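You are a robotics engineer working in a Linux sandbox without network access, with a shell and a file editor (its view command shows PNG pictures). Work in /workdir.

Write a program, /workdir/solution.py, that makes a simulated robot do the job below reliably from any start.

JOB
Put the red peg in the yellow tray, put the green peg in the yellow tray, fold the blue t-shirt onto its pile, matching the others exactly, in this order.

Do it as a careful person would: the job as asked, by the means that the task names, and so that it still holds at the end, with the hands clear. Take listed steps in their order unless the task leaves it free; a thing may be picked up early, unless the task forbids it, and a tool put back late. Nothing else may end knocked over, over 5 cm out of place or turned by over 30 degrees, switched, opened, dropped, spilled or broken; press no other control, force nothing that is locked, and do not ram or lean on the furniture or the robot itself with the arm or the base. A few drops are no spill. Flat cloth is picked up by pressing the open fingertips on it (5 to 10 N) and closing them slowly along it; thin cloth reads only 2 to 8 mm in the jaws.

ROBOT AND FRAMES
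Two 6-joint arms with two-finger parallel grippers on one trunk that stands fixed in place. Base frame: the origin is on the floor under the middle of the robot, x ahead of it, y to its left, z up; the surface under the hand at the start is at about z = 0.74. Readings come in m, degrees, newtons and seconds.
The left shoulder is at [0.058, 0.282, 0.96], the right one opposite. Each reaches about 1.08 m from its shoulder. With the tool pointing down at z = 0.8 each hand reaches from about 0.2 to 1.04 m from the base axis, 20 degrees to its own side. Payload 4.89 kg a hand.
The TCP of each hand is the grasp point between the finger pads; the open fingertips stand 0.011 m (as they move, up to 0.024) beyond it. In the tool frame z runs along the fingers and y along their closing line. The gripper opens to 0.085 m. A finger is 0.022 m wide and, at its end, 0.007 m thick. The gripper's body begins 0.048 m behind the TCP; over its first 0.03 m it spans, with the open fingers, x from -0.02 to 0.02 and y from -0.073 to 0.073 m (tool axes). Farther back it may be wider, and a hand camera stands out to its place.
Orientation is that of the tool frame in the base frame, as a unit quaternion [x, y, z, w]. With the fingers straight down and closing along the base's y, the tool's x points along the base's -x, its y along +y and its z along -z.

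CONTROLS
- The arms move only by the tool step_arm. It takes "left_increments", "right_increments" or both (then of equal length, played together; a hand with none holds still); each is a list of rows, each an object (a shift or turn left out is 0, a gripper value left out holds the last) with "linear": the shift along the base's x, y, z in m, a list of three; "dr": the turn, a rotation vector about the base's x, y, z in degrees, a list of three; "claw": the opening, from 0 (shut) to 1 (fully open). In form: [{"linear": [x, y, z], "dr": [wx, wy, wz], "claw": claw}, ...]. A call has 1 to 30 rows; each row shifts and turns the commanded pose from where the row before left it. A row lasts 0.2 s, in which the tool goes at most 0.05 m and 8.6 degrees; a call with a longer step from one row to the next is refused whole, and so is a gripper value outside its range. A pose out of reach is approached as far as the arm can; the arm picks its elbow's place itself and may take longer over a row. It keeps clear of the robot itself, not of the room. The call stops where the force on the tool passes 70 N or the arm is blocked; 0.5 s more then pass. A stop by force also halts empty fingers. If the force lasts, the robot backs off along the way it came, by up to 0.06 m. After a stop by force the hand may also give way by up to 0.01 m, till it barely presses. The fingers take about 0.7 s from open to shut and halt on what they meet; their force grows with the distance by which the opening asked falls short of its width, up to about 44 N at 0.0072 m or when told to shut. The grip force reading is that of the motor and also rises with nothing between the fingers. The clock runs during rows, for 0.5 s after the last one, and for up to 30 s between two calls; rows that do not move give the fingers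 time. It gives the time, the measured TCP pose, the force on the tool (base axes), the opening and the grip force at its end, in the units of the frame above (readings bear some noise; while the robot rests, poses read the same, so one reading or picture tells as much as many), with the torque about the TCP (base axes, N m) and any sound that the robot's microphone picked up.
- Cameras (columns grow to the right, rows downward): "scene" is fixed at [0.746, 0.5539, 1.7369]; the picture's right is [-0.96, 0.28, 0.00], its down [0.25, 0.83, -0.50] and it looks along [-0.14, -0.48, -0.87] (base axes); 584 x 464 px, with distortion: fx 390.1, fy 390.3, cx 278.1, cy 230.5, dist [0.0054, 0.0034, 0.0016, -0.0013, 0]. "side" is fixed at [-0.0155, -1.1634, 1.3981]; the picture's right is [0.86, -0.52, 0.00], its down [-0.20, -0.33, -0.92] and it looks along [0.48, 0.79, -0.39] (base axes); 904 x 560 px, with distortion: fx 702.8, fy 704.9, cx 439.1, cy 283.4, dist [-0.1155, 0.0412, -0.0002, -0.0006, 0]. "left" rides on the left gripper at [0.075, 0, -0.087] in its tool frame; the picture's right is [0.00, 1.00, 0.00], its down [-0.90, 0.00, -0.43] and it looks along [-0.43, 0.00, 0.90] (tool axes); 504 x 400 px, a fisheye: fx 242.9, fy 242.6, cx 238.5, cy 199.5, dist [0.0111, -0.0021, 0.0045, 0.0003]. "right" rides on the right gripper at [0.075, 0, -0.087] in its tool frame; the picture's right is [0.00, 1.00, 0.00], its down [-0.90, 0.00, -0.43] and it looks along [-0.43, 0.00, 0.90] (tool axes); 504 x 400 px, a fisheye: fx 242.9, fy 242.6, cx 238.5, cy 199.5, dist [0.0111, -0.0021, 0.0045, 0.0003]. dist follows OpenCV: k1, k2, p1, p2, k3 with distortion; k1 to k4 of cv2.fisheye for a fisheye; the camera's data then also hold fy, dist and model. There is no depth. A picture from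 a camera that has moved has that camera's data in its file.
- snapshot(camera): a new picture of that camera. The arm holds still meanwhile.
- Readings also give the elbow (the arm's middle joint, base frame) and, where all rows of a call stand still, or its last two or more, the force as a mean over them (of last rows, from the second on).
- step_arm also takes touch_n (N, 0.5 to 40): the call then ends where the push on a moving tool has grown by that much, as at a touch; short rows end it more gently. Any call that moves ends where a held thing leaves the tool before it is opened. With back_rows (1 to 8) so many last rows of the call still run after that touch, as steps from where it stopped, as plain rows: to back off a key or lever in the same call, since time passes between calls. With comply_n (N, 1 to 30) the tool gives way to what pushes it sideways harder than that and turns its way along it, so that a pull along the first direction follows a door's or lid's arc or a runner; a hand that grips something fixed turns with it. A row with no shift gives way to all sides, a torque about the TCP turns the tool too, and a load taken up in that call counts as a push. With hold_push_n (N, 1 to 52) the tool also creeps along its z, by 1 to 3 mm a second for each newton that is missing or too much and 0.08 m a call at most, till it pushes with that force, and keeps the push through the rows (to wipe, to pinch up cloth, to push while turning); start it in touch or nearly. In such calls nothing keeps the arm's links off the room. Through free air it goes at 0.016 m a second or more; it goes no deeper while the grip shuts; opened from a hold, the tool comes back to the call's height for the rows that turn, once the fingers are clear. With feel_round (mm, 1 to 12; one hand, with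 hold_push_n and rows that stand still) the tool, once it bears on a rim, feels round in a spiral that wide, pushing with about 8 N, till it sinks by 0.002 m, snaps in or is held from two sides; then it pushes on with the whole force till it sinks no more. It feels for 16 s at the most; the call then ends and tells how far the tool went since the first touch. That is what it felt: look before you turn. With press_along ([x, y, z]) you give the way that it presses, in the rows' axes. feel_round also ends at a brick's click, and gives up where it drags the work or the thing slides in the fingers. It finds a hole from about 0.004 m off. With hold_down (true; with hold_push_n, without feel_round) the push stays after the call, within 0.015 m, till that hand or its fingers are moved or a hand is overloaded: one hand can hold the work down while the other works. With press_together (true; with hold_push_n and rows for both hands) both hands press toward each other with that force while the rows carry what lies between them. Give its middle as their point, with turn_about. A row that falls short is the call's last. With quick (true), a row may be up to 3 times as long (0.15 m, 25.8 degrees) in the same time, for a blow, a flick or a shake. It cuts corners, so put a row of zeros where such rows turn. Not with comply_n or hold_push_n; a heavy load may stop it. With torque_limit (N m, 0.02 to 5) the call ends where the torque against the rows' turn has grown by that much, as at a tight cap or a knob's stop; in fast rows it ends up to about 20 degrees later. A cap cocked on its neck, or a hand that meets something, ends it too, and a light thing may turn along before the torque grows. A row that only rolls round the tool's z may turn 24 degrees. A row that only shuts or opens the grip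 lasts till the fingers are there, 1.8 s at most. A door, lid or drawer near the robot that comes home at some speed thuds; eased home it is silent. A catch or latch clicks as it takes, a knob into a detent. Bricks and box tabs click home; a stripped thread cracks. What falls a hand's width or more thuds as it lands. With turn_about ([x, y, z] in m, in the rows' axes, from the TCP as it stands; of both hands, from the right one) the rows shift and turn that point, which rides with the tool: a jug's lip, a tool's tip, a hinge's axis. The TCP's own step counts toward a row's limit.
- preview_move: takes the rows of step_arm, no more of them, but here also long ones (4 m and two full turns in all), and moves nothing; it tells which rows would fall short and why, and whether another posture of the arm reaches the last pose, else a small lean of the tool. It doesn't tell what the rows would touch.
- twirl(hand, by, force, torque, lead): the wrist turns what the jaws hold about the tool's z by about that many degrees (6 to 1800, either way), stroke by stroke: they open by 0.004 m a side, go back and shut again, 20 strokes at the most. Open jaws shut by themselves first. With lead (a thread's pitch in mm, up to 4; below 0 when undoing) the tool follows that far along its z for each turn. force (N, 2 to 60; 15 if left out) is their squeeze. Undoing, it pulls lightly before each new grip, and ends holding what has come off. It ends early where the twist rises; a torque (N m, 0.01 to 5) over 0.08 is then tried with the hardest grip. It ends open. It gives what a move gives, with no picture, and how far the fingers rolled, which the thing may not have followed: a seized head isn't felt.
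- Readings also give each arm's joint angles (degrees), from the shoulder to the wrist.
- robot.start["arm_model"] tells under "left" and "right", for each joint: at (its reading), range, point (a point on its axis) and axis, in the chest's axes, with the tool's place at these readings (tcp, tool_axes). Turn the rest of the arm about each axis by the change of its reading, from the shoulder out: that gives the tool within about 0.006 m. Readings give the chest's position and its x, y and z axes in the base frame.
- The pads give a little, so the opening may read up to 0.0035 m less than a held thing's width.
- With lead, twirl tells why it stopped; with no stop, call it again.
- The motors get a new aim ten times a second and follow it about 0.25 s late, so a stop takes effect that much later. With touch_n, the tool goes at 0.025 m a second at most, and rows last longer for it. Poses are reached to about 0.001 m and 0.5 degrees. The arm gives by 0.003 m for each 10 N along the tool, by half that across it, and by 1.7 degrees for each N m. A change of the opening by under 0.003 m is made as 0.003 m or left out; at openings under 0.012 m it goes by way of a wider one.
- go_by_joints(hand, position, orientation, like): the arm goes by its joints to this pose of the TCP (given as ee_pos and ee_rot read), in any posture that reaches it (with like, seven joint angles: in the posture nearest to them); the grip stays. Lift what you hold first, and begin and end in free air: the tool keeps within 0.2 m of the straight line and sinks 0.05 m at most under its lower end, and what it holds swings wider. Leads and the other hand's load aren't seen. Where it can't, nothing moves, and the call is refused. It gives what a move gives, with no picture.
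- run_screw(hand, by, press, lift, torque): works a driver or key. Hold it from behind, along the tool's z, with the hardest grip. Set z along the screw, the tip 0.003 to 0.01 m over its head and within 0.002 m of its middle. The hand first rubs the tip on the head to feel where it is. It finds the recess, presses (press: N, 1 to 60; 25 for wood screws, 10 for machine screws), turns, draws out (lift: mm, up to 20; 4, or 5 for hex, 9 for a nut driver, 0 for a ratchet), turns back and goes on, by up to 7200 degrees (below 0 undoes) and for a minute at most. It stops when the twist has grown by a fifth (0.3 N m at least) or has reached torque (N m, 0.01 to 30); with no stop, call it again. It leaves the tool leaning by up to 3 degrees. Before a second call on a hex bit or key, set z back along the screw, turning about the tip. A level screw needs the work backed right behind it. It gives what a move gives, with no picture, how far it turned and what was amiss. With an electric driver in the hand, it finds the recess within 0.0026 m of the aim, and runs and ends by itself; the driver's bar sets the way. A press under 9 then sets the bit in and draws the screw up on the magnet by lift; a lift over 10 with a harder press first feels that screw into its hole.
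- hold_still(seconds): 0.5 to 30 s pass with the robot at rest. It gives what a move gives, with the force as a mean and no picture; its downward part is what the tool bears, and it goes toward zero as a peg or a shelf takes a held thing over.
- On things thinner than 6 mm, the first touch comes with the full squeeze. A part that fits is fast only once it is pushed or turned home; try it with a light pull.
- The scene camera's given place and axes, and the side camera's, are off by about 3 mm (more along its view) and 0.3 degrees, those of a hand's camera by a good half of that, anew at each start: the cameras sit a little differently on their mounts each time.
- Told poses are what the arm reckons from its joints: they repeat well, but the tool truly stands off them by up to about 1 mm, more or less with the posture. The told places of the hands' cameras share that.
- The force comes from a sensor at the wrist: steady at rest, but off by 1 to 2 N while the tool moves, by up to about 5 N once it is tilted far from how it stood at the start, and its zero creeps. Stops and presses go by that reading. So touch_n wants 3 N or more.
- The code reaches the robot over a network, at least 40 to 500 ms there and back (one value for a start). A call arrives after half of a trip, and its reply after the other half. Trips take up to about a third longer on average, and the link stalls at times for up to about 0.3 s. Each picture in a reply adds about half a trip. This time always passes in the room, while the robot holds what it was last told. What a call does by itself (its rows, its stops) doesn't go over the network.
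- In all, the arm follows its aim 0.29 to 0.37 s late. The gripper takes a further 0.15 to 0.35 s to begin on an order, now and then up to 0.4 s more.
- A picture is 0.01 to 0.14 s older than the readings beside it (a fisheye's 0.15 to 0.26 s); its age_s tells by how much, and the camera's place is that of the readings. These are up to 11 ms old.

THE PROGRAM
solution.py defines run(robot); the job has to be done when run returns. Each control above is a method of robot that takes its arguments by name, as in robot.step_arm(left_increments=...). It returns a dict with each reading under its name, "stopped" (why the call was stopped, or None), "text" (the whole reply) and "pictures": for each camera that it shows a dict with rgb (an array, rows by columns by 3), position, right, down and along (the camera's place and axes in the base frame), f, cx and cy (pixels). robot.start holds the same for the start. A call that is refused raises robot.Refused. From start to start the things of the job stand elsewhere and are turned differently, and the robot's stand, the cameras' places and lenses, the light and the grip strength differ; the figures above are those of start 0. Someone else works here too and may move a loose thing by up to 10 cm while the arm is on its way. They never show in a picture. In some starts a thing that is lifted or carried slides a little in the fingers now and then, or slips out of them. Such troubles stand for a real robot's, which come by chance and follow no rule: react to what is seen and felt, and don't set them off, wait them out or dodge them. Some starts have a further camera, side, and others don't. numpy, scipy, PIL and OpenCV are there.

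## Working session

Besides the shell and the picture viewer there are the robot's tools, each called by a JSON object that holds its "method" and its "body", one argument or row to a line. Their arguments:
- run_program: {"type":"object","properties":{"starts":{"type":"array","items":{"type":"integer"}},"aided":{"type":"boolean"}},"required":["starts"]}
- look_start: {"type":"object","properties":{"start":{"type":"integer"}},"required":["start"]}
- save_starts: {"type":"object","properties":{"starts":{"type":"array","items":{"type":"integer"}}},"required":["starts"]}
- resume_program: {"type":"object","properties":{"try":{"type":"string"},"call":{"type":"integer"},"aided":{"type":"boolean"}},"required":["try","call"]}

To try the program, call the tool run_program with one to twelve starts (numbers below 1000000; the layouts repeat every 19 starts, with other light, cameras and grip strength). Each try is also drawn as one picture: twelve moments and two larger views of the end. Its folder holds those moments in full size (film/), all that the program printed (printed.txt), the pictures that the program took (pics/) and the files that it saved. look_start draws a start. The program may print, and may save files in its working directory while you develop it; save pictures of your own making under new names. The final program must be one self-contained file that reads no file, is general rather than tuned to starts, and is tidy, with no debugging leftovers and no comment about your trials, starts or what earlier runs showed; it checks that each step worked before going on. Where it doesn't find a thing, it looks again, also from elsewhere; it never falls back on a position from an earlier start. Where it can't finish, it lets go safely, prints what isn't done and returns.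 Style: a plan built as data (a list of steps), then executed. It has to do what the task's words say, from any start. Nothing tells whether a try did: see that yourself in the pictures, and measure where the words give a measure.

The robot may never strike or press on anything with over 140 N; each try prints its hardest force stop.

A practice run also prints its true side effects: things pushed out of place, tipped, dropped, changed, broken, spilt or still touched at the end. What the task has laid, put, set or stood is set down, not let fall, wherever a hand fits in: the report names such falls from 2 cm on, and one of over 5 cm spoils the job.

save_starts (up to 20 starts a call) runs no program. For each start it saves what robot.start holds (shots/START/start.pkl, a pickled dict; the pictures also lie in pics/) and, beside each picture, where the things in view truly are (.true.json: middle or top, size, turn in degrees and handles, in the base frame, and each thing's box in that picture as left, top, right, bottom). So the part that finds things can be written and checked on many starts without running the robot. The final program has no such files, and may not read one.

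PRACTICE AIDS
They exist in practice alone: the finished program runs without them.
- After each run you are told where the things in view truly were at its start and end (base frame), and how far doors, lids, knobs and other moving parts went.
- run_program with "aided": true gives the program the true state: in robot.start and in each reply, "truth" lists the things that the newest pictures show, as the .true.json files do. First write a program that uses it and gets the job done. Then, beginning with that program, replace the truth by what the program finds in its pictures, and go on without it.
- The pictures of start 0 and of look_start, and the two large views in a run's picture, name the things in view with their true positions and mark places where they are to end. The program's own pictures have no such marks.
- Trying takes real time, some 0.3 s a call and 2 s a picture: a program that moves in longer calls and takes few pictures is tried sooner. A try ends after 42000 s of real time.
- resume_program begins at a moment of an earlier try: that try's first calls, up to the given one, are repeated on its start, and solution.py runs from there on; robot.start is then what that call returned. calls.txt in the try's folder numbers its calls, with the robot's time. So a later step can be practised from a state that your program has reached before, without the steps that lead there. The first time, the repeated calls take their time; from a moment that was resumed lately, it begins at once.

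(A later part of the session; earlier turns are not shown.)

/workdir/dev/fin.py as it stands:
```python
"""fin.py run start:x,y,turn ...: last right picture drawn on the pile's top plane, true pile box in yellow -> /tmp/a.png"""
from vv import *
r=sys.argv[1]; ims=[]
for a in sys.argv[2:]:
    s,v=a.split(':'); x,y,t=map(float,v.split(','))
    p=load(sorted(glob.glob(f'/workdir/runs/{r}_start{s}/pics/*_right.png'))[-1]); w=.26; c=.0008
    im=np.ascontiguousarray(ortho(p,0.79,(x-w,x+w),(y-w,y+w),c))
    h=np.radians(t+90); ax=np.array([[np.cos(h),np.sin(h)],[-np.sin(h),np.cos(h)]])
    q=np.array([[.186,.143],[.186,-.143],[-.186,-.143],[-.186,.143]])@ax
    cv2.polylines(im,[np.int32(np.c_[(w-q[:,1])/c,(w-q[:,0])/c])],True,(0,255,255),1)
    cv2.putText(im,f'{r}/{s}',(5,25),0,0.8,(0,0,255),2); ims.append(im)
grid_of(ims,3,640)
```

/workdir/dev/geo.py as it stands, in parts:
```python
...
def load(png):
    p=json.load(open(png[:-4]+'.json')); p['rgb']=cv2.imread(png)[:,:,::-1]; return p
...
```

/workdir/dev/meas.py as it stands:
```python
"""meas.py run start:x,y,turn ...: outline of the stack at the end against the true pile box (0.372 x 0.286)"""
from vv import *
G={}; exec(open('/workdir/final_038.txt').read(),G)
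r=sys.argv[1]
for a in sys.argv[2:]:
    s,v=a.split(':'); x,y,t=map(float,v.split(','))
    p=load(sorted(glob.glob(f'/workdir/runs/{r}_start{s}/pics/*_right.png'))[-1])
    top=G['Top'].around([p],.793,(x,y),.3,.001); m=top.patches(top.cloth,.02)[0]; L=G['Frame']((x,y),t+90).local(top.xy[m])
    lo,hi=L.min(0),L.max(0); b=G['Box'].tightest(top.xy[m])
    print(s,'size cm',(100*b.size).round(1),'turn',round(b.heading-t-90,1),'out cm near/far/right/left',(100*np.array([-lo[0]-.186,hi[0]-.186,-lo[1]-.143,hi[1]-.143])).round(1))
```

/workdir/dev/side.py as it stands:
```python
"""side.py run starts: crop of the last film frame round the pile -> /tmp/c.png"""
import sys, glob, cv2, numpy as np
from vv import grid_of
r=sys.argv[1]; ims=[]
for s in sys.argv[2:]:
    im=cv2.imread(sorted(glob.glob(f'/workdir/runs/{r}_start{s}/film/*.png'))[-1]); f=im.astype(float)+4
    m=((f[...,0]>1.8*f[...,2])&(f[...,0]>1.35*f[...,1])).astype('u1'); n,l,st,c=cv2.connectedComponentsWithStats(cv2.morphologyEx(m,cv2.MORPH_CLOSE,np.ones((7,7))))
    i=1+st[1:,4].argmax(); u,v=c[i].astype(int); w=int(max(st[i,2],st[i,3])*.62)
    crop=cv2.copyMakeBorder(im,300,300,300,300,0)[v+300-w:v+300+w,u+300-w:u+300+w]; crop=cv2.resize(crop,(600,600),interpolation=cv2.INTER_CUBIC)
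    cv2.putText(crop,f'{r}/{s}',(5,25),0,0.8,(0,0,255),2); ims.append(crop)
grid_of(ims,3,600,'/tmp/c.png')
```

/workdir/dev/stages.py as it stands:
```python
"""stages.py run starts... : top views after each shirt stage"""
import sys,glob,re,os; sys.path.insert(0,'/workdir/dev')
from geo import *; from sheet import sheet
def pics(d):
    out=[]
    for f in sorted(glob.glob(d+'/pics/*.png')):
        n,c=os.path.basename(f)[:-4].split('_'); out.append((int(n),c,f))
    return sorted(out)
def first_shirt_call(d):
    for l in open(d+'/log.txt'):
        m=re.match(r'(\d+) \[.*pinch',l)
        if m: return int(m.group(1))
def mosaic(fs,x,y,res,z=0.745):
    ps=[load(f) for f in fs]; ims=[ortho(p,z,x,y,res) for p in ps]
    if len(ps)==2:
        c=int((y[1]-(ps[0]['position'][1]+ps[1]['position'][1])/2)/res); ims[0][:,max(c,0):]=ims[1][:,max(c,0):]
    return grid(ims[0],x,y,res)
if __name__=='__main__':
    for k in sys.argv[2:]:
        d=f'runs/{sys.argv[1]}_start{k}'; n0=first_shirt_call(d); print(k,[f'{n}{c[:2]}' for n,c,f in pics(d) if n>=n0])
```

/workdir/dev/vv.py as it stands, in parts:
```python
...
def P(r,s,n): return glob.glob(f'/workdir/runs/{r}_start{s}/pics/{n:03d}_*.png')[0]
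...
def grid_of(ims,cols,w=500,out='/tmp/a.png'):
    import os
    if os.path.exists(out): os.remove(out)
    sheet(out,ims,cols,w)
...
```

{"method": "run_program", "body": {
  "starts": [63,64,65,66,67,68]
}}

```text
start 63: the program ran to its end; ended at 302 s after 151 calls; force stops 0; side effects: none; picture: runs/039_start63/film.png
truly, at the start (base frame, m): red peg middle [0.74, 0.283, 0.748], turned 111.0 degrees; peg tray top [0.88, -0.49, 0.744], turned -90.0 degrees; green peg middle [0.548, 0.339, 0.748], turned 91.0 degrees; blue t-shirt middle [0.641, -0.023, 0.749], its own corners (two of the hem, then the upper outer ends) [[0.661, -0.052, 0.767], [0.652, 0.073, 0.75], [0.662, -0.139, 0.771], [0.735, 0.278, 0.761]], the middle of its top edge [0.786, -0.1, 0.742], 44% lying open; folded blue t-shirt middle [0.612, -0.467, 0.769], turned -92.0 degrees; folded blue t-shirt middle [0.628, -0.479, 0.749], turned -95.0 degrees
truly, at the end (base frame, m): red peg middle [0.877, -0.513, 0.752], turned 179.0 degrees; peg tray top [0.88, -0.49, 0.744], turned -90.0 degrees; green peg middle [0.878, -0.466, 0.752], turned 179.0 degrees; blue t-shirt middle [0.59, -0.463, 0.791], its own corners (two of the hem, then the upper outer ends) [[0.729, -0.381, 0.792], [0.722, -0.528, 0.789], [0.636, -0.432, 0.796], [0.565, -0.41, 0.806]], the middle of its top edge [0.774, -0.472, 0.781], 29% lying open; folded blue t-shirt middle [0.612, -0.467, 0.769], turned -92.0 degrees; folded blue t-shirt middle [0.628, -0.479, 0.749], turned -95.0 degrees
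Both pegs are in the tray and the shirt is folded on its pile.

start 64: the program ran to its end; ended at 288 s after 145 calls; force stops 0; side effects: none; picture: runs/039_start64/film.png
truly, at the start (base frame, m): red peg middle [0.708, 0.305, 0.748], turned 26.0 degrees; peg tray top [0.83, -0.54, 0.744], turned -90.0 degrees; green peg middle [0.868, 0.243, 0.748], turned -21.0 degrees; blue t-shirt middle [0.571, -0.107, 0.749], its own corners (two of the hem, then the upper outer ends) [[0.597, -0.13, 0.767], [0.557, -0.012, 0.75], [0.621, -0.214, 0.771], [0.593, 0.215, 0.741]], the middle of its top edge [0.729, -0.145, 0.742], 44% lying open
truly, at the end (base frame, m): red peg middle [0.827, -0.566, 0.752], turned -1.0 degrees; peg tray top [0.83, -0.54, 0.744], turned -90.0 degrees; green peg middle [0.829, -0.518, 0.752], turned -1.0 degrees; blue t-shirt middle [0.557, -0.569, 0.791], its own corners (two of the hem, then the upper outer ends) [[0.688, -0.497, 0.791], [0.703, -0.63, 0.786], [0.617, -0.529, 0.8], [0.547, -0.506, 0.795]], the middle of its top edge [0.734, -0.558, 0.781], 29% lying open; folded blue t-shirt middle [0.569, -0.564, 0.769], turned -89.0 degrees; folded blue t-shirt middle [0.587, -0.571, 0.749], turned -92.0 degrees; yellow tray middle [0.83, -0.54, 0.755], turned -90.0 degrees
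Both pegs are in the tray and the shirt is folded on its pile.

start 65: the program ran to its end; ended at 271 s after 133 calls; force stops 0; side effects: none; picture: runs/039_start65/film.png
truly, at the start (base frame, m): red peg middle [0.882, 0.234, 0.748], turned -48.0 degrees; peg tray top [0.83, -0.54, 0.744], turned -90.0 degrees; green peg middle [0.742, 0.202, 0.748], turned -61.0 degrees; blue t-shirt middle [0.569, -0.093, 0.749], its own corners (two of the hem, then the upper outer ends) [[0.593, -0.117, 0.767], [0.56, 0.003, 0.75], [0.614, -0.202, 0.771], [0.606, 0.228, 0.741]], the middle of its top edge [0.725, -0.138, 0.742], 44% lying open; folded blue t-shirt middle [0.564, -0.543, 0.769], turned -86.0 degrees; folded blue t-shirt middle [0.581, -0.546, 0.749], turned -89.0 degrees; yellow tray middle [0.83, -0.54, 0.755], turned -90.0 degrees
truly, at the end (base frame, m): red peg middle [0.828, -0.566, 0.752], turned -2.0 degrees; peg tray top [0.83, -0.54, 0.744], turned -90.0 degrees; green peg middle [0.825, -0.52, 0.752], turned -3.0 degrees; blue t-shirt middle [0.547, -0.546, 0.791], its own corners (two of the hem, then the upper outer ends) [[0.672, -0.445, 0.79], [0.683, -0.591, 0.796], [0.593, -0.511, 0.8], [0.534, -0.484, 0.8]], the middle of its top edge [0.728, -0.528, 0.781], 29% lying open; folded blue t-shirt middle [0.564, -0.543, 0.769], turned -86.0 degrees; folded blue t-shirt middle [0.581, -0.546, 0.749], turned -89.0 degrees; yellow tray middle [0.83, -0.54, 0.755], turned -90.0 degrees
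Both pegs are in the tray and the shirt is folded on its pile.

start 66: the program ran to its end; ended at 327 s after 135 calls; force stops 0; side effects: none; picture: runs/039_start66/film.png
truly, at the start (base frame, m): red peg middle [0.679, 0.383, 0.748], turned 59.0 degrees; peg tray top [0.83, -0.49, 0.744], turned -90.0 degrees; green peg middle [0.528, 0.368, 0.748], turned 20.0 degrees; blue t-shirt middle [0.555, -0.041, 0.749], its own corners (two of the hem, then the upper outer ends) [[0.582, -0.063, 0.767], [0.537, 0.054, 0.75], [0.61, -0.146, 0.771], [0.562, 0.282, 0.741]], the middle of its top edge [0.715, -0.071, 0.742], 44% lying open; folded blue t-shirt middle [0.56, -0.519, 0.769], turned -87.0 degrees
truly, at the end (base frame, m): red peg middle [0.826, -0.518, 0.752], turned -2.0 degrees; peg tray top [0.83, -0.49, 0.744], turned -90.0 degrees; green peg middle [0.826, -0.469, 0.752], turned -3.0 degrees; blue t-shirt middle [0.545, -0.523, 0.79], its own corners (two of the hem, then the upper outer ends) [[0.67, -0.425, 0.796], [0.681, -0.583, 0.788], [0.602, -0.48, 0.792], [0.525, -0.453, 0.801]], the middle of its top edge [0.727, -0.501, 0.781], 30% lying open; folded blue t-shirt middle [0.56, -0.519, 0.769], turned -87.0 degrees; folded blue t-shirt middle [0.577, -0.522, 0.749], turned -89.0 degrees
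Both pegs are in the tray and the shirt is folded on its pile.

start 67: the program ran to its end; ended at 245 s after 121 calls; force stops 0; side effects: none; picture: runs/039_start67/film.png
truly, at the start (base frame, m): red peg middle [0.671, 0.507, 0.748], turned 14.0 degrees; peg tray top [0.83, -0.44, 0.744], turned -90.0 degrees; green peg middle [0.694, 0.271, 0.748], turned -95.0 degrees; blue t-shirt middle [0.551, -0.007, 0.749], its own corners (two of the hem, then the upper outer ends) [[0.577, -0.03, 0.767], [0.537, 0.088, 0.75], [0.601, -0.115, 0.771], [0.573, 0.315, 0.741]], the middle of its top edge [0.709, -0.045, 0.742], 44% lying open; folded blue t-shirt middle [0.57, -0.424, 0.769], turned -88.0 degrees; folded blue t-shirt middle [0.588, -0.43, 0.749], turned -91.0 degrees
truly, at the end (base frame, m): red peg middle [0.826, -0.465, 0.752], turned 2.0 degrees; peg tray top [0.83, -0.44, 0.744], turned -90.0 degrees; green peg middle [0.823, -0.413, 0.752], turned 179.0 degrees; blue t-shirt middle [0.556, -0.418, 0.791], its own corners (two of the hem, then the upper outer ends) [[0.687, -0.312, 0.793], [0.698, -0.483, 0.789], [0.608, -0.38, 0.789], [0.524, -0.342, 0.799]], the middle of its top edge [0.736, -0.4, 0.781], 30% lying open; folded blue t-shirt middle [0.57, -0.424, 0.769], turned -88.0 degrees; folded blue t-shirt middle [0.588, -0.43, 0.749], turned -91.0 degrees; yellow tray middle [0.83, -0.44, 0.755], turned -90.0 degrees
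Both pegs are in the tray and the shirt is folded on its pile.

start 68: the program ran to its end; ended at 255 s after 123 calls; force stops 0; side effects: none; picture: runs/039_start68/film.png
truly, at the start (base frame, m): red peg middle [0.466, 0.327, 0.748], turned 95.0 degrees; peg tray top [0.78, -0.49, 0.744], turned -90.0 degrees; green peg middle [0.744, 0.33, 0.748], turned 52.0 degrees; blue t-shirt middle [0.568, -0.033, 0.749], its own corners (two of the hem, then the upper outer ends) [[0.589, -0.06, 0.767], [0.571, 0.063, 0.75], [0.598, -0.147, 0.771], [0.646, 0.28, 0.741]], the middle of its top edge [0.717, -0.098, 0.742], 43% lying open; folded blue t-shirt middle [0.513, -0.527, 0.769], turned -89.0 degrees; folded blue t-shirt middle [0.531, -0.534, 0.749], turned -92.0 degrees
truly, at the end (base frame, m): red peg middle [0.778, -0.511, 0.752], turned -179.0 degrees; peg tray top [0.78, -0.49, 0.744], turned -90.0 degrees; green peg middle [0.778, -0.465, 0.752], turned 2.0 degrees; blue t-shirt middle [0.504, -0.522, 0.791], its own corners (two of the hem, then the upper outer ends) [[0.629, -0.46, 0.791], [0.639, -0.584, 0.795], [0.574, -0.496, 0.784], [0.494, -0.459, 0.802]], the middle of its top edge [0.691, -0.529, 0.781], 30% lying open; folded blue t-shirt middle [0.513, -0.527, 0.769], turned -89.0 degrees; folded blue t-shirt middle [0.531, -0.534, 0.749], turned -92.0 degrees; yellow tray middle [0.78, -0.49, 0.755], turned -90.0 degrees
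Both pegs are in the tray and the shirt is folded on its pile.
```

```bash
cd /workdir; md5sum solution.py; cd dev; A="63:.612,-.467,-92 64:.569,-.564,-89 65:.564,-.543,-86 66:.56,-.519,-87 67:.57,-.424,-88 68:.513,-.527,-89"; python3 fin.py 039 $A; python3 -W ignore meas.py 039 $A; python3 side.py 039 63 64 65 66 67 68; cat ../runs/03[89]_*/printed.txt | sort | uniq -c
```

```text
91cfd012edb21f09b29a8774083f25fb  solution.py
63 size cm [35.8 29.3] turn -0.3 out cm near/far/right/left [ 0.1 -1.4 -0.   0.8]
64 size cm [35.2 29.3] turn 0.5 out cm near/far/right/left [-1.  -1.   1.4 -0.6]
65 size cm [35.8 29.1] turn 1.4 out cm near/far/right/left [-0.5 -0.8  1.5 -0.7]
66 size cm [35.8 29.8] turn 3.3 out cm near/far/right/left [-0.4 -0.6  2.1 -0. ]
67 size cm [35.6 29.5] turn 0.6 out cm near/far/right/left [-0.6 -1.   0.1  1.1]
68 size cm [35.8 30.3] turn -1.4 out cm near/far/right/left [-1.1 -0.2  0.7  1.4]
     12 Both pegs are in the tray and the shirt is folded on its pile.
```

View /tmp/a.png

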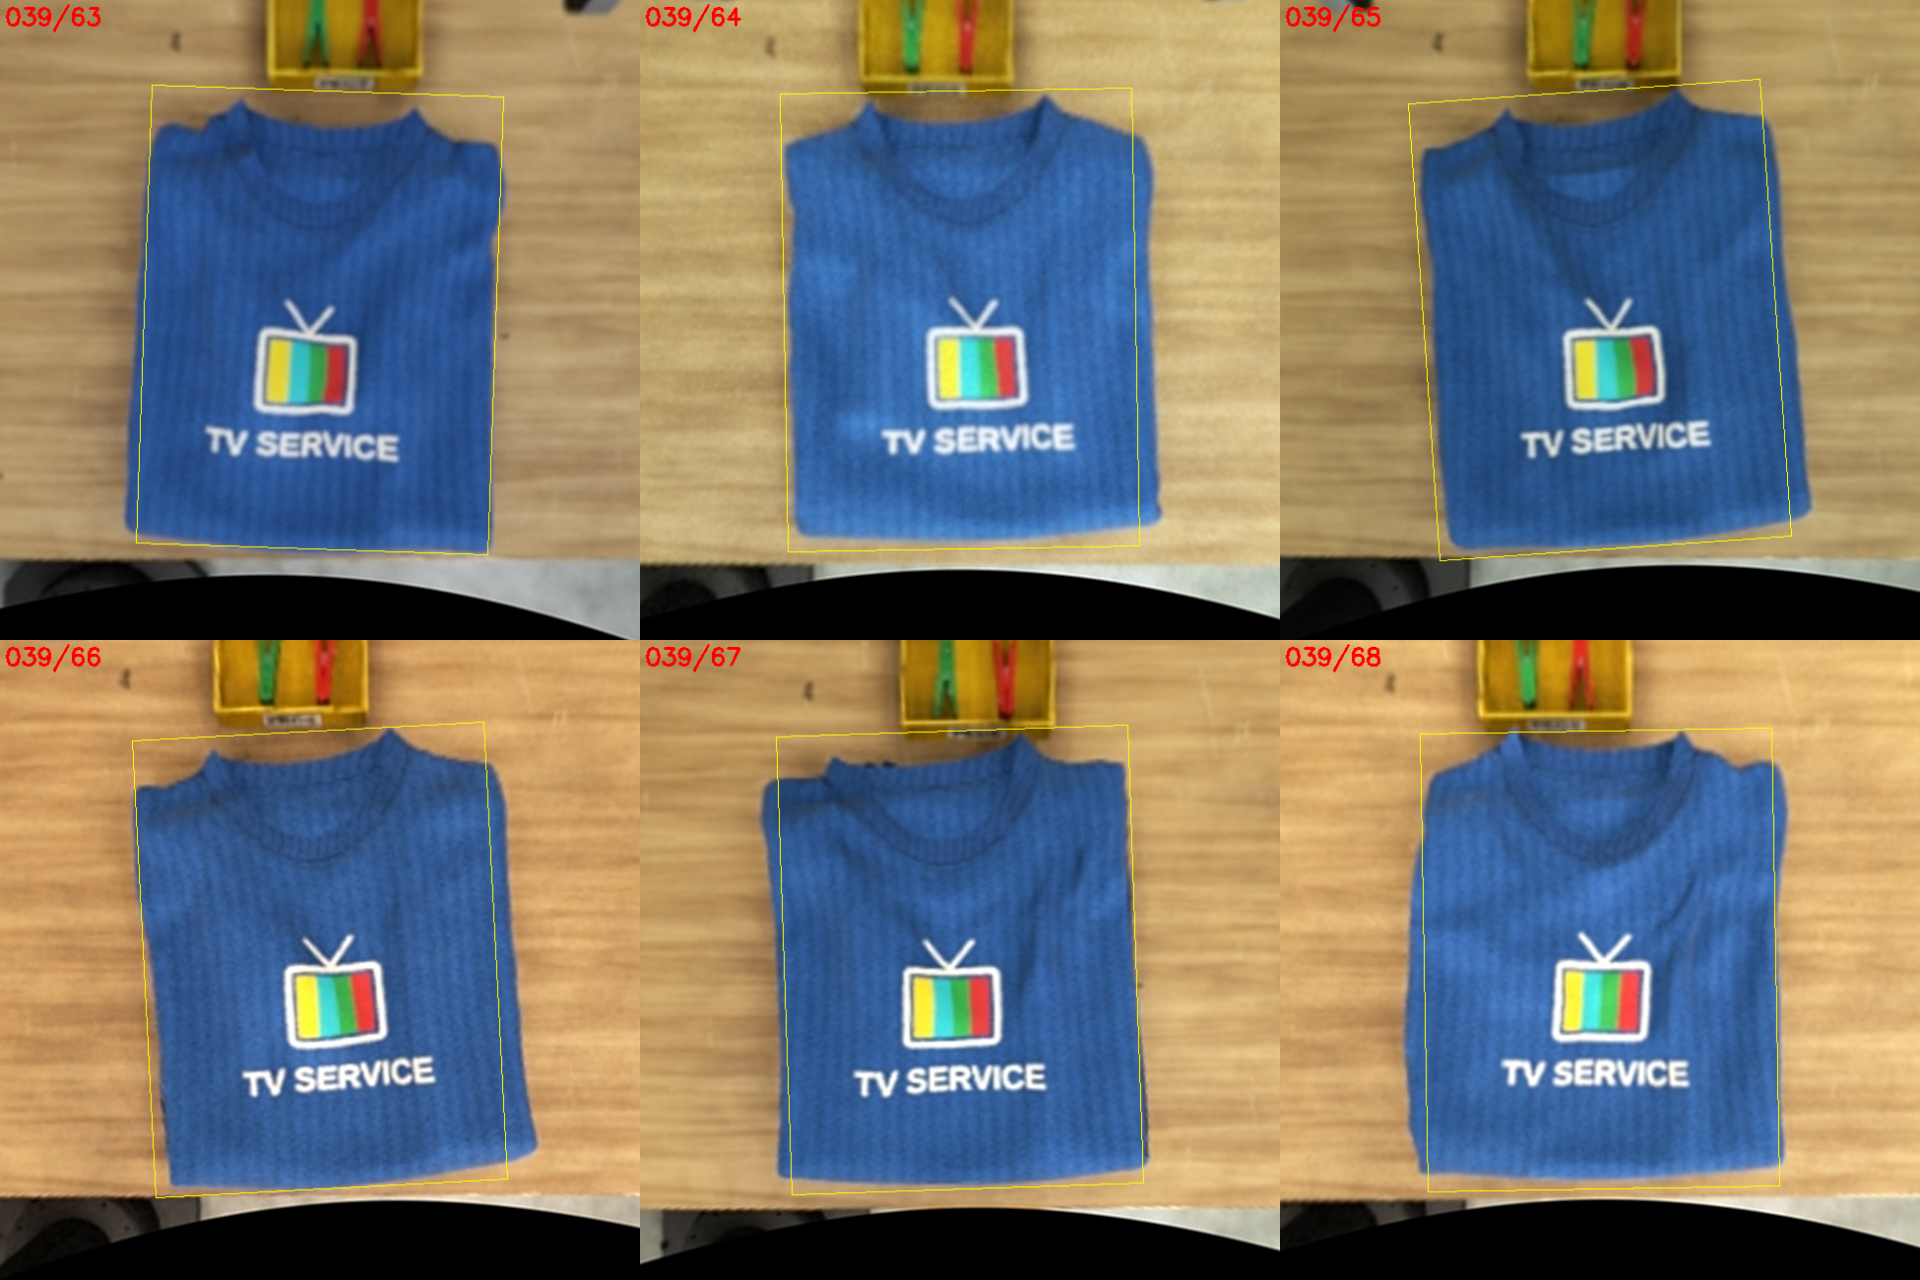

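View /tmp/c.png

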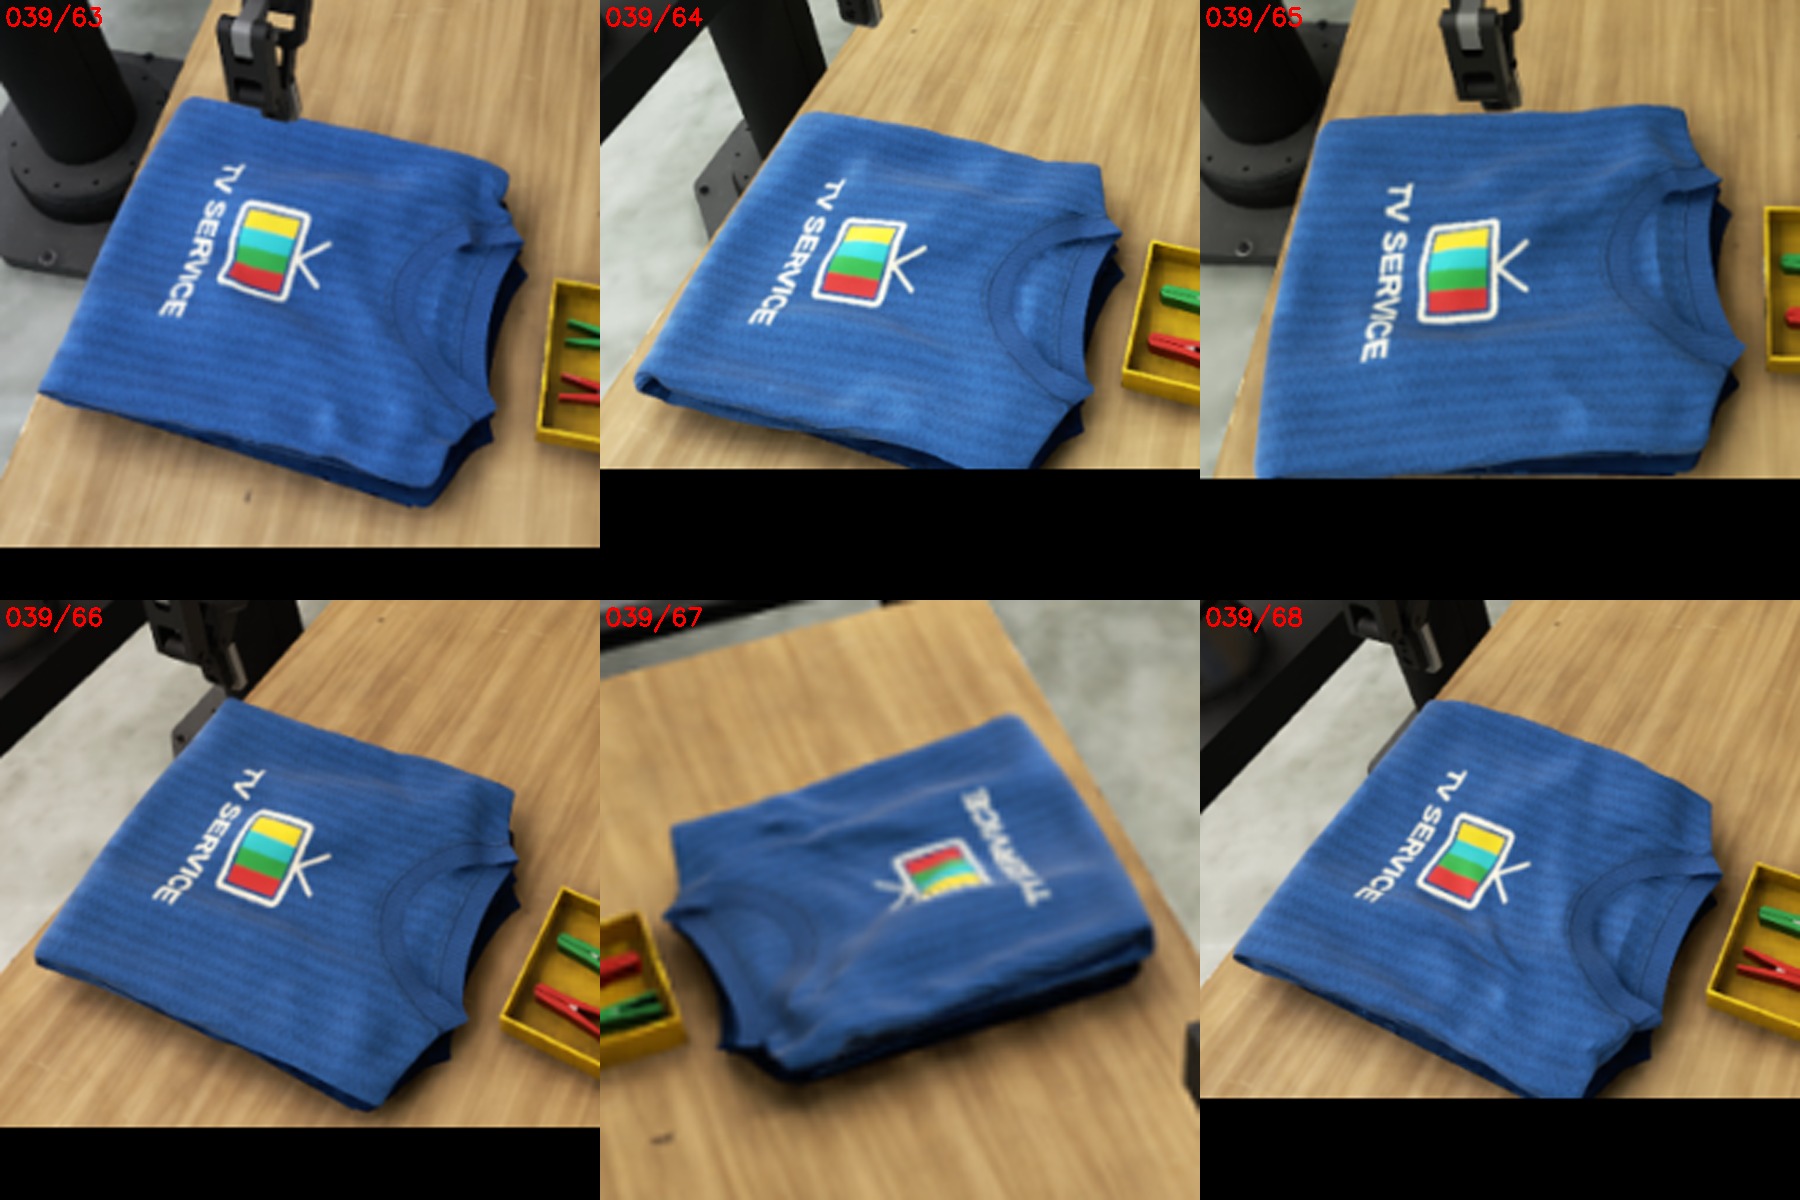

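```bash
cd /workdir/dev; cat > trace.py <<'E'
from vv import *
G={}; exec(open('/workdir/solution.py').read(),G)
for d in sorted(glob.glob('/workdir/runs/03[89]_start*')):
    fs=[f for f in sorted(glob.glob(d+'/pics/*.png')) if not f.split('/')[-1].startswith('000')]
    ps=[(int(f.split('/')[-1][:3]),f) for f in fs]; table=None; out=[]; n=0
    for (a,f),(b,g) in zip(ps,ps[1:]):
        if b==a+1 and f.endswith('left.png') and g.endswith('right.png'):
            P2=[load(f),load(g)]
            if P2[0]['position'][2]<1.3: continue
            top=G['Top'](P2,.745); table=table or G['find_table'](top); n+=1
            pe=[G['find_peg'](top,c,table) for c in('red','green')]
            s=' '.join('-' if p is None else '(%.2f,%.2f)'%tuple(p.origin) for p in pe)
            if not out or out[-1][1]!=s: out.append((a,s))
            if all(p is not None and p.origin[1]<-.3 for p in pe): break
    print(d[-2:],' | '.join(f'{a}: {s}' for a,s in out))
E
python3 -W ignore trace.py; awk '{$1=$2=$3="";print}' ../runs/03[89]_*/calls.txt | sort | uniq -c; cd ..; cmp solution.py runs/039_start68/solution.py && cmp solution.py runs/038_start57/solution.py && echo same; grep -n "open(\|import \|#" solution.py | grep -v -- "-----" | cut -c1-150
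```

```text
57 2: (0.70,0.40) (0.77,0.42) | 5: (0.71,0.40) (0.77,0.42) | 21: (0.85,-0.01) (0.77,0.42) | 40: (0.77,-0.46) (0.77,0.42) | 61: (0.77,-0.46) (0.83,-0.03) | 80: (0.77,-0.46) (0.78,-0.41)
58 2: (0.63,0.48) (0.41,0.59) | 21: (0.75,-0.12) (0.40,0.59) | 34: (0.79,-0.18) (0.41,0.59) | 53: (0.72,-0.41) (0.41,0.59) | 74: (0.72,-0.41) (0.85,0.00) | 93: (0.72,-0.41) (0.73,-0.37)
59 2: (0.62,0.29) (0.88,0.22) | 25: (0.84,-0.57) (0.88,0.22) | 64: (0.83,-0.57) (0.84,-0.52)
60 2: (0.67,0.30) (0.84,0.26) | 26: (0.79,-0.51) (0.84,0.26) | 49: (0.78,-0.51) (0.76,-0.12) | 69: (0.78,-0.51) (0.78,-0.47)
61 2: (0.72,0.43) (0.90,0.30) | 6: (0.72,0.43) (0.91,0.30) | 19: (0.65,0.45) (0.90,0.29) | 35: (0.88,0.04) (0.91,0.30) | 55: (0.88,-0.52) (0.91,0.29) | 61: (0.88,-0.52) (0.91,0.30) | 77: (0.88,-0.52) (0.88,0.04) | 96: (0.88,-0.52) (0.88,-0.47)
62 2: (0.69,0.31) (0.82,0.29) | 25: (0.78,-0.52) (0.82,0.29) | 45: (0.78,-0.52) (0.80,0.09) | 59: (0.78,-0.52) (0.80,-0.36)
63 2: (0.74,0.28) (0.55,0.34) | 19: (0.75,0.30) (0.55,0.34) | 33: (0.79,0.33) (0.55,0.33) | 49: (0.88,0.07) (0.55,0.34) | 68: (0.88,-0.51) (0.55,0.34) | 92: (0.88,-0.52) (0.89,-0.47)
64 2: (0.70,0.30) (0.86,0.24) | 18: (0.79,0.32) (0.86,0.24) | 33: (0.83,-0.02) (0.86,0.25) | 52: (0.83,-0.57) (0.86,0.24) | 74: (0.83,-0.57) (0.83,-0.02) | 93: (0.83,-0.57) (0.83,-0.52)
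65 2: (0.88,0.23) (0.74,0.20) | 18: (0.86,0.18) (0.74,0.20) | 33: (0.83,-0.03) (0.74,0.20) | 52: (0.83,-0.57) (0.74,0.20) | 78: (0.83,-0.57) (0.82,-0.53)
66 2: (0.68,0.38) (0.52,0.37) | 19: (0.74,0.37) (0.52,0.37) | 35: (0.81,-0.08) (0.52,0.37) | 55: (0.83,-0.53) (0.52,0.37) | 82: (0.83,-0.53) (0.82,-0.47)
67 2: (0.67,0.50) (0.69,0.27) | 5: (0.67,0.51) (0.70,0.27) | 21: (0.82,-0.05) (0.69,0.27) | 40: (0.83,-0.47) (0.69,0.27) | 66: (0.82,-0.47) (0.83,-0.41)
68 2: (0.46,0.32) (0.74,0.32) | 5: (0.47,0.32) (0.74,0.32) | 25: (0.78,-0.51) (0.74,0.32) | 46: (0.78,-0.51) (0.85,-0.01) | 66: (0.78,-0.51) (0.77,-0.46)
    432    snapshot
   1180    step_arm
same
6:from collections import namedtuple
8:import cv2
9:import numpy as np
10:from scipy.ndimage import map_coordinates
11:from scipy.optimize import minimize
12:from scipy.spatial.transform import Rotation
13:from scipy.stats import theilslopes
17:TIPS = 0.024  # how far the nearly shut fingertips stand beyond the TCP
330:# Half the upper outline of the spread shirt, from the middle of the neckline to the lower end of
331:# the cuff, as (toward the collar, sideways).
335:TO_FOLD, TO_SHOULDER, TO_CUFF = 0.135, 0.22, 0.57  # lengths along that outline
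421:        self.pictures = []  # the latest overview
423:        self.shirt = self.frame = self.grips = None  # what the latest check found
424:        self.hem = self.hem_corners = self.hem_sides = self.halves = None  # of the shirt once it is folded in half
465:OVER_TABLE, OVER_RIM, OVER_CLOTH = 0.028, 0.043, 0.075  # heights at which a peg is carried
706:FINGERTIP = 0.0225  # how far the half open fingertips stand beyond the TCP
707:PRESS, STIFFNESS = 6.0, 3300.0  # the force of the fingertips on the cloth, and how the arm gives
708:FIRM = 16.0  # the least squeeze in which cloth does not slide
709:PINCH = 0.045  # the opening from which a ridge of cloth is raised
711:ONE_LAYER, PAD_GIVE = 0.0026, 0.012  # a ridge of one layer reads under ONE_LAYER + PAD_GIVE / squeeze
712:INSET = 0.01 + PINCH / 2  # how far from an edge both fingertips stand on the cloth
882:ALONG = range(60, 121, 4)  # headings of a shirt that lies along the front edge with its collar to the left
978:HALF_WIDTH = 0.14  # of the folded shirt
979:ROLL = 0.004  # how much more cloth a rounded fold takes than shows from above
980:RIDGE = 0.012  # how far outside the line on which it is pinched a fold has to be
981:NEAR_END, FAR_END = -0.177, 0.183  # from the middle of the pile to where the fold and the tips of the collar belong
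983:HALF_FOLD = 0.025  # how much cloth the half fold takes up in its bend
984:PRINT = np.array([-0.216, 0.005])  # from the neckline
1236:    clear = -16, 2  # a lean that keeps the left wrist away from the right arm
1275:Step = namedtuple("Step", "name action fallback", defaults=(None,))  # fallback: where to go on after a failure
```

```bash
cd /workdir; sed -n '24,80p' runs/038_start62/calls.txt | awk '{printf "%s:%s:%s ", $1,$2,substr($4,1,4)}'; echo; ls runs/038_start62/pics/*.png | xargs -n1 basename | tr '\n' ' '; cd dev; python3 - <<'E'
from vv import *
ims=[]
for a in (25,45,59):
    im=np.ascontiguousarray(mosaic([P('038','62',a),P('038','62',a+1)],(0.5,1.05),(-0.65,0.4),0.0015)); cv2.putText(im,f'call {a}',(5,25),0,.8,(0,0,255),2); ims.append(im)
grid_of(ims,3,640)
E
```

```text
24:41.5:step 25:41.8:snap 26:42.0:snap 27:45.5:step 28:45.7:snap 29:47.2:step 30:49.9:step 31:51.6:step 32:54.6:step 33:56.1:step 34:58.6:step 35:61.6:step 36:61.8:snap 37:62.1:snap 38:66.0:step 39:66.2:snap 40:67.8:step 41:70.5:step 42:72.8:step 43:77.5:step 44:79.0:step 45:80.6:step 46:83.4:step 47:83.6:snap 48:84.0:snap 49:87.0:step 50:87.3:snap 51:88.9:step 52:91.5:step 53:93.8:step 54:95.5:step 55:97.5:step 56:97.7:snap 57:99.5:step 58:102.2:step 59:103.7:step 60:106.2:step 61:109.0:step 62:109.2:snap 63:109.5:snap 64:112.8:step 65:113.0:snap 66:116.2:step 67:116.4:snap 68:116.7:snap 69:120.9:step 70:122.4:step 71:124.8:step 72:126.9:step 73:133.7:step 74:135.7:step 75:138.6:step 76:141.1:step 77:141.2:snap 78:143.8:step 79:145.3:step 80:147.9:step 
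000_left.png 000_right.png 000_scene.png 000_side.png 002_left.png 003_right.png 005_left.png 006_right.png 009_right.png 017_right.png 025_left.png 026_right.png 028_right.png 031_left.png 032_right.png 034_left.png 045_left.png 046_right.png 048_right.png 059_left.png 060_right.png 062_right.png 070_right.png 078_left.png 079_right.png 081_right.png 084_left.png 085_right.png 097_right.png 108_left.png 109_right.png 121_left.png 122_right.png 131_left.png 133_right.png 142_left.png 143_right.png 146_left.png 147_right.png 163_right.png 
```

View /tmp/a.png

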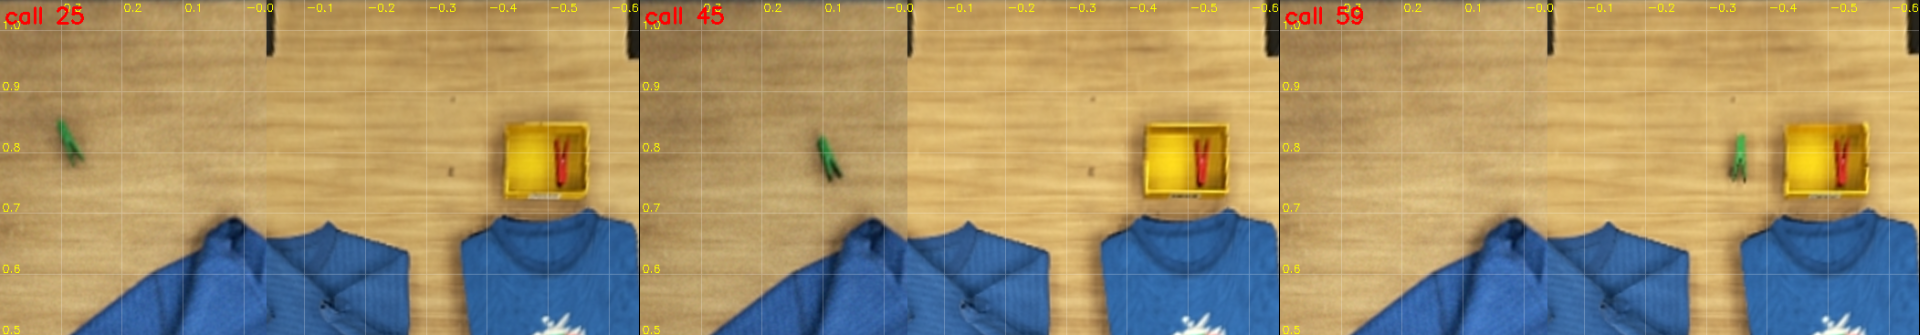

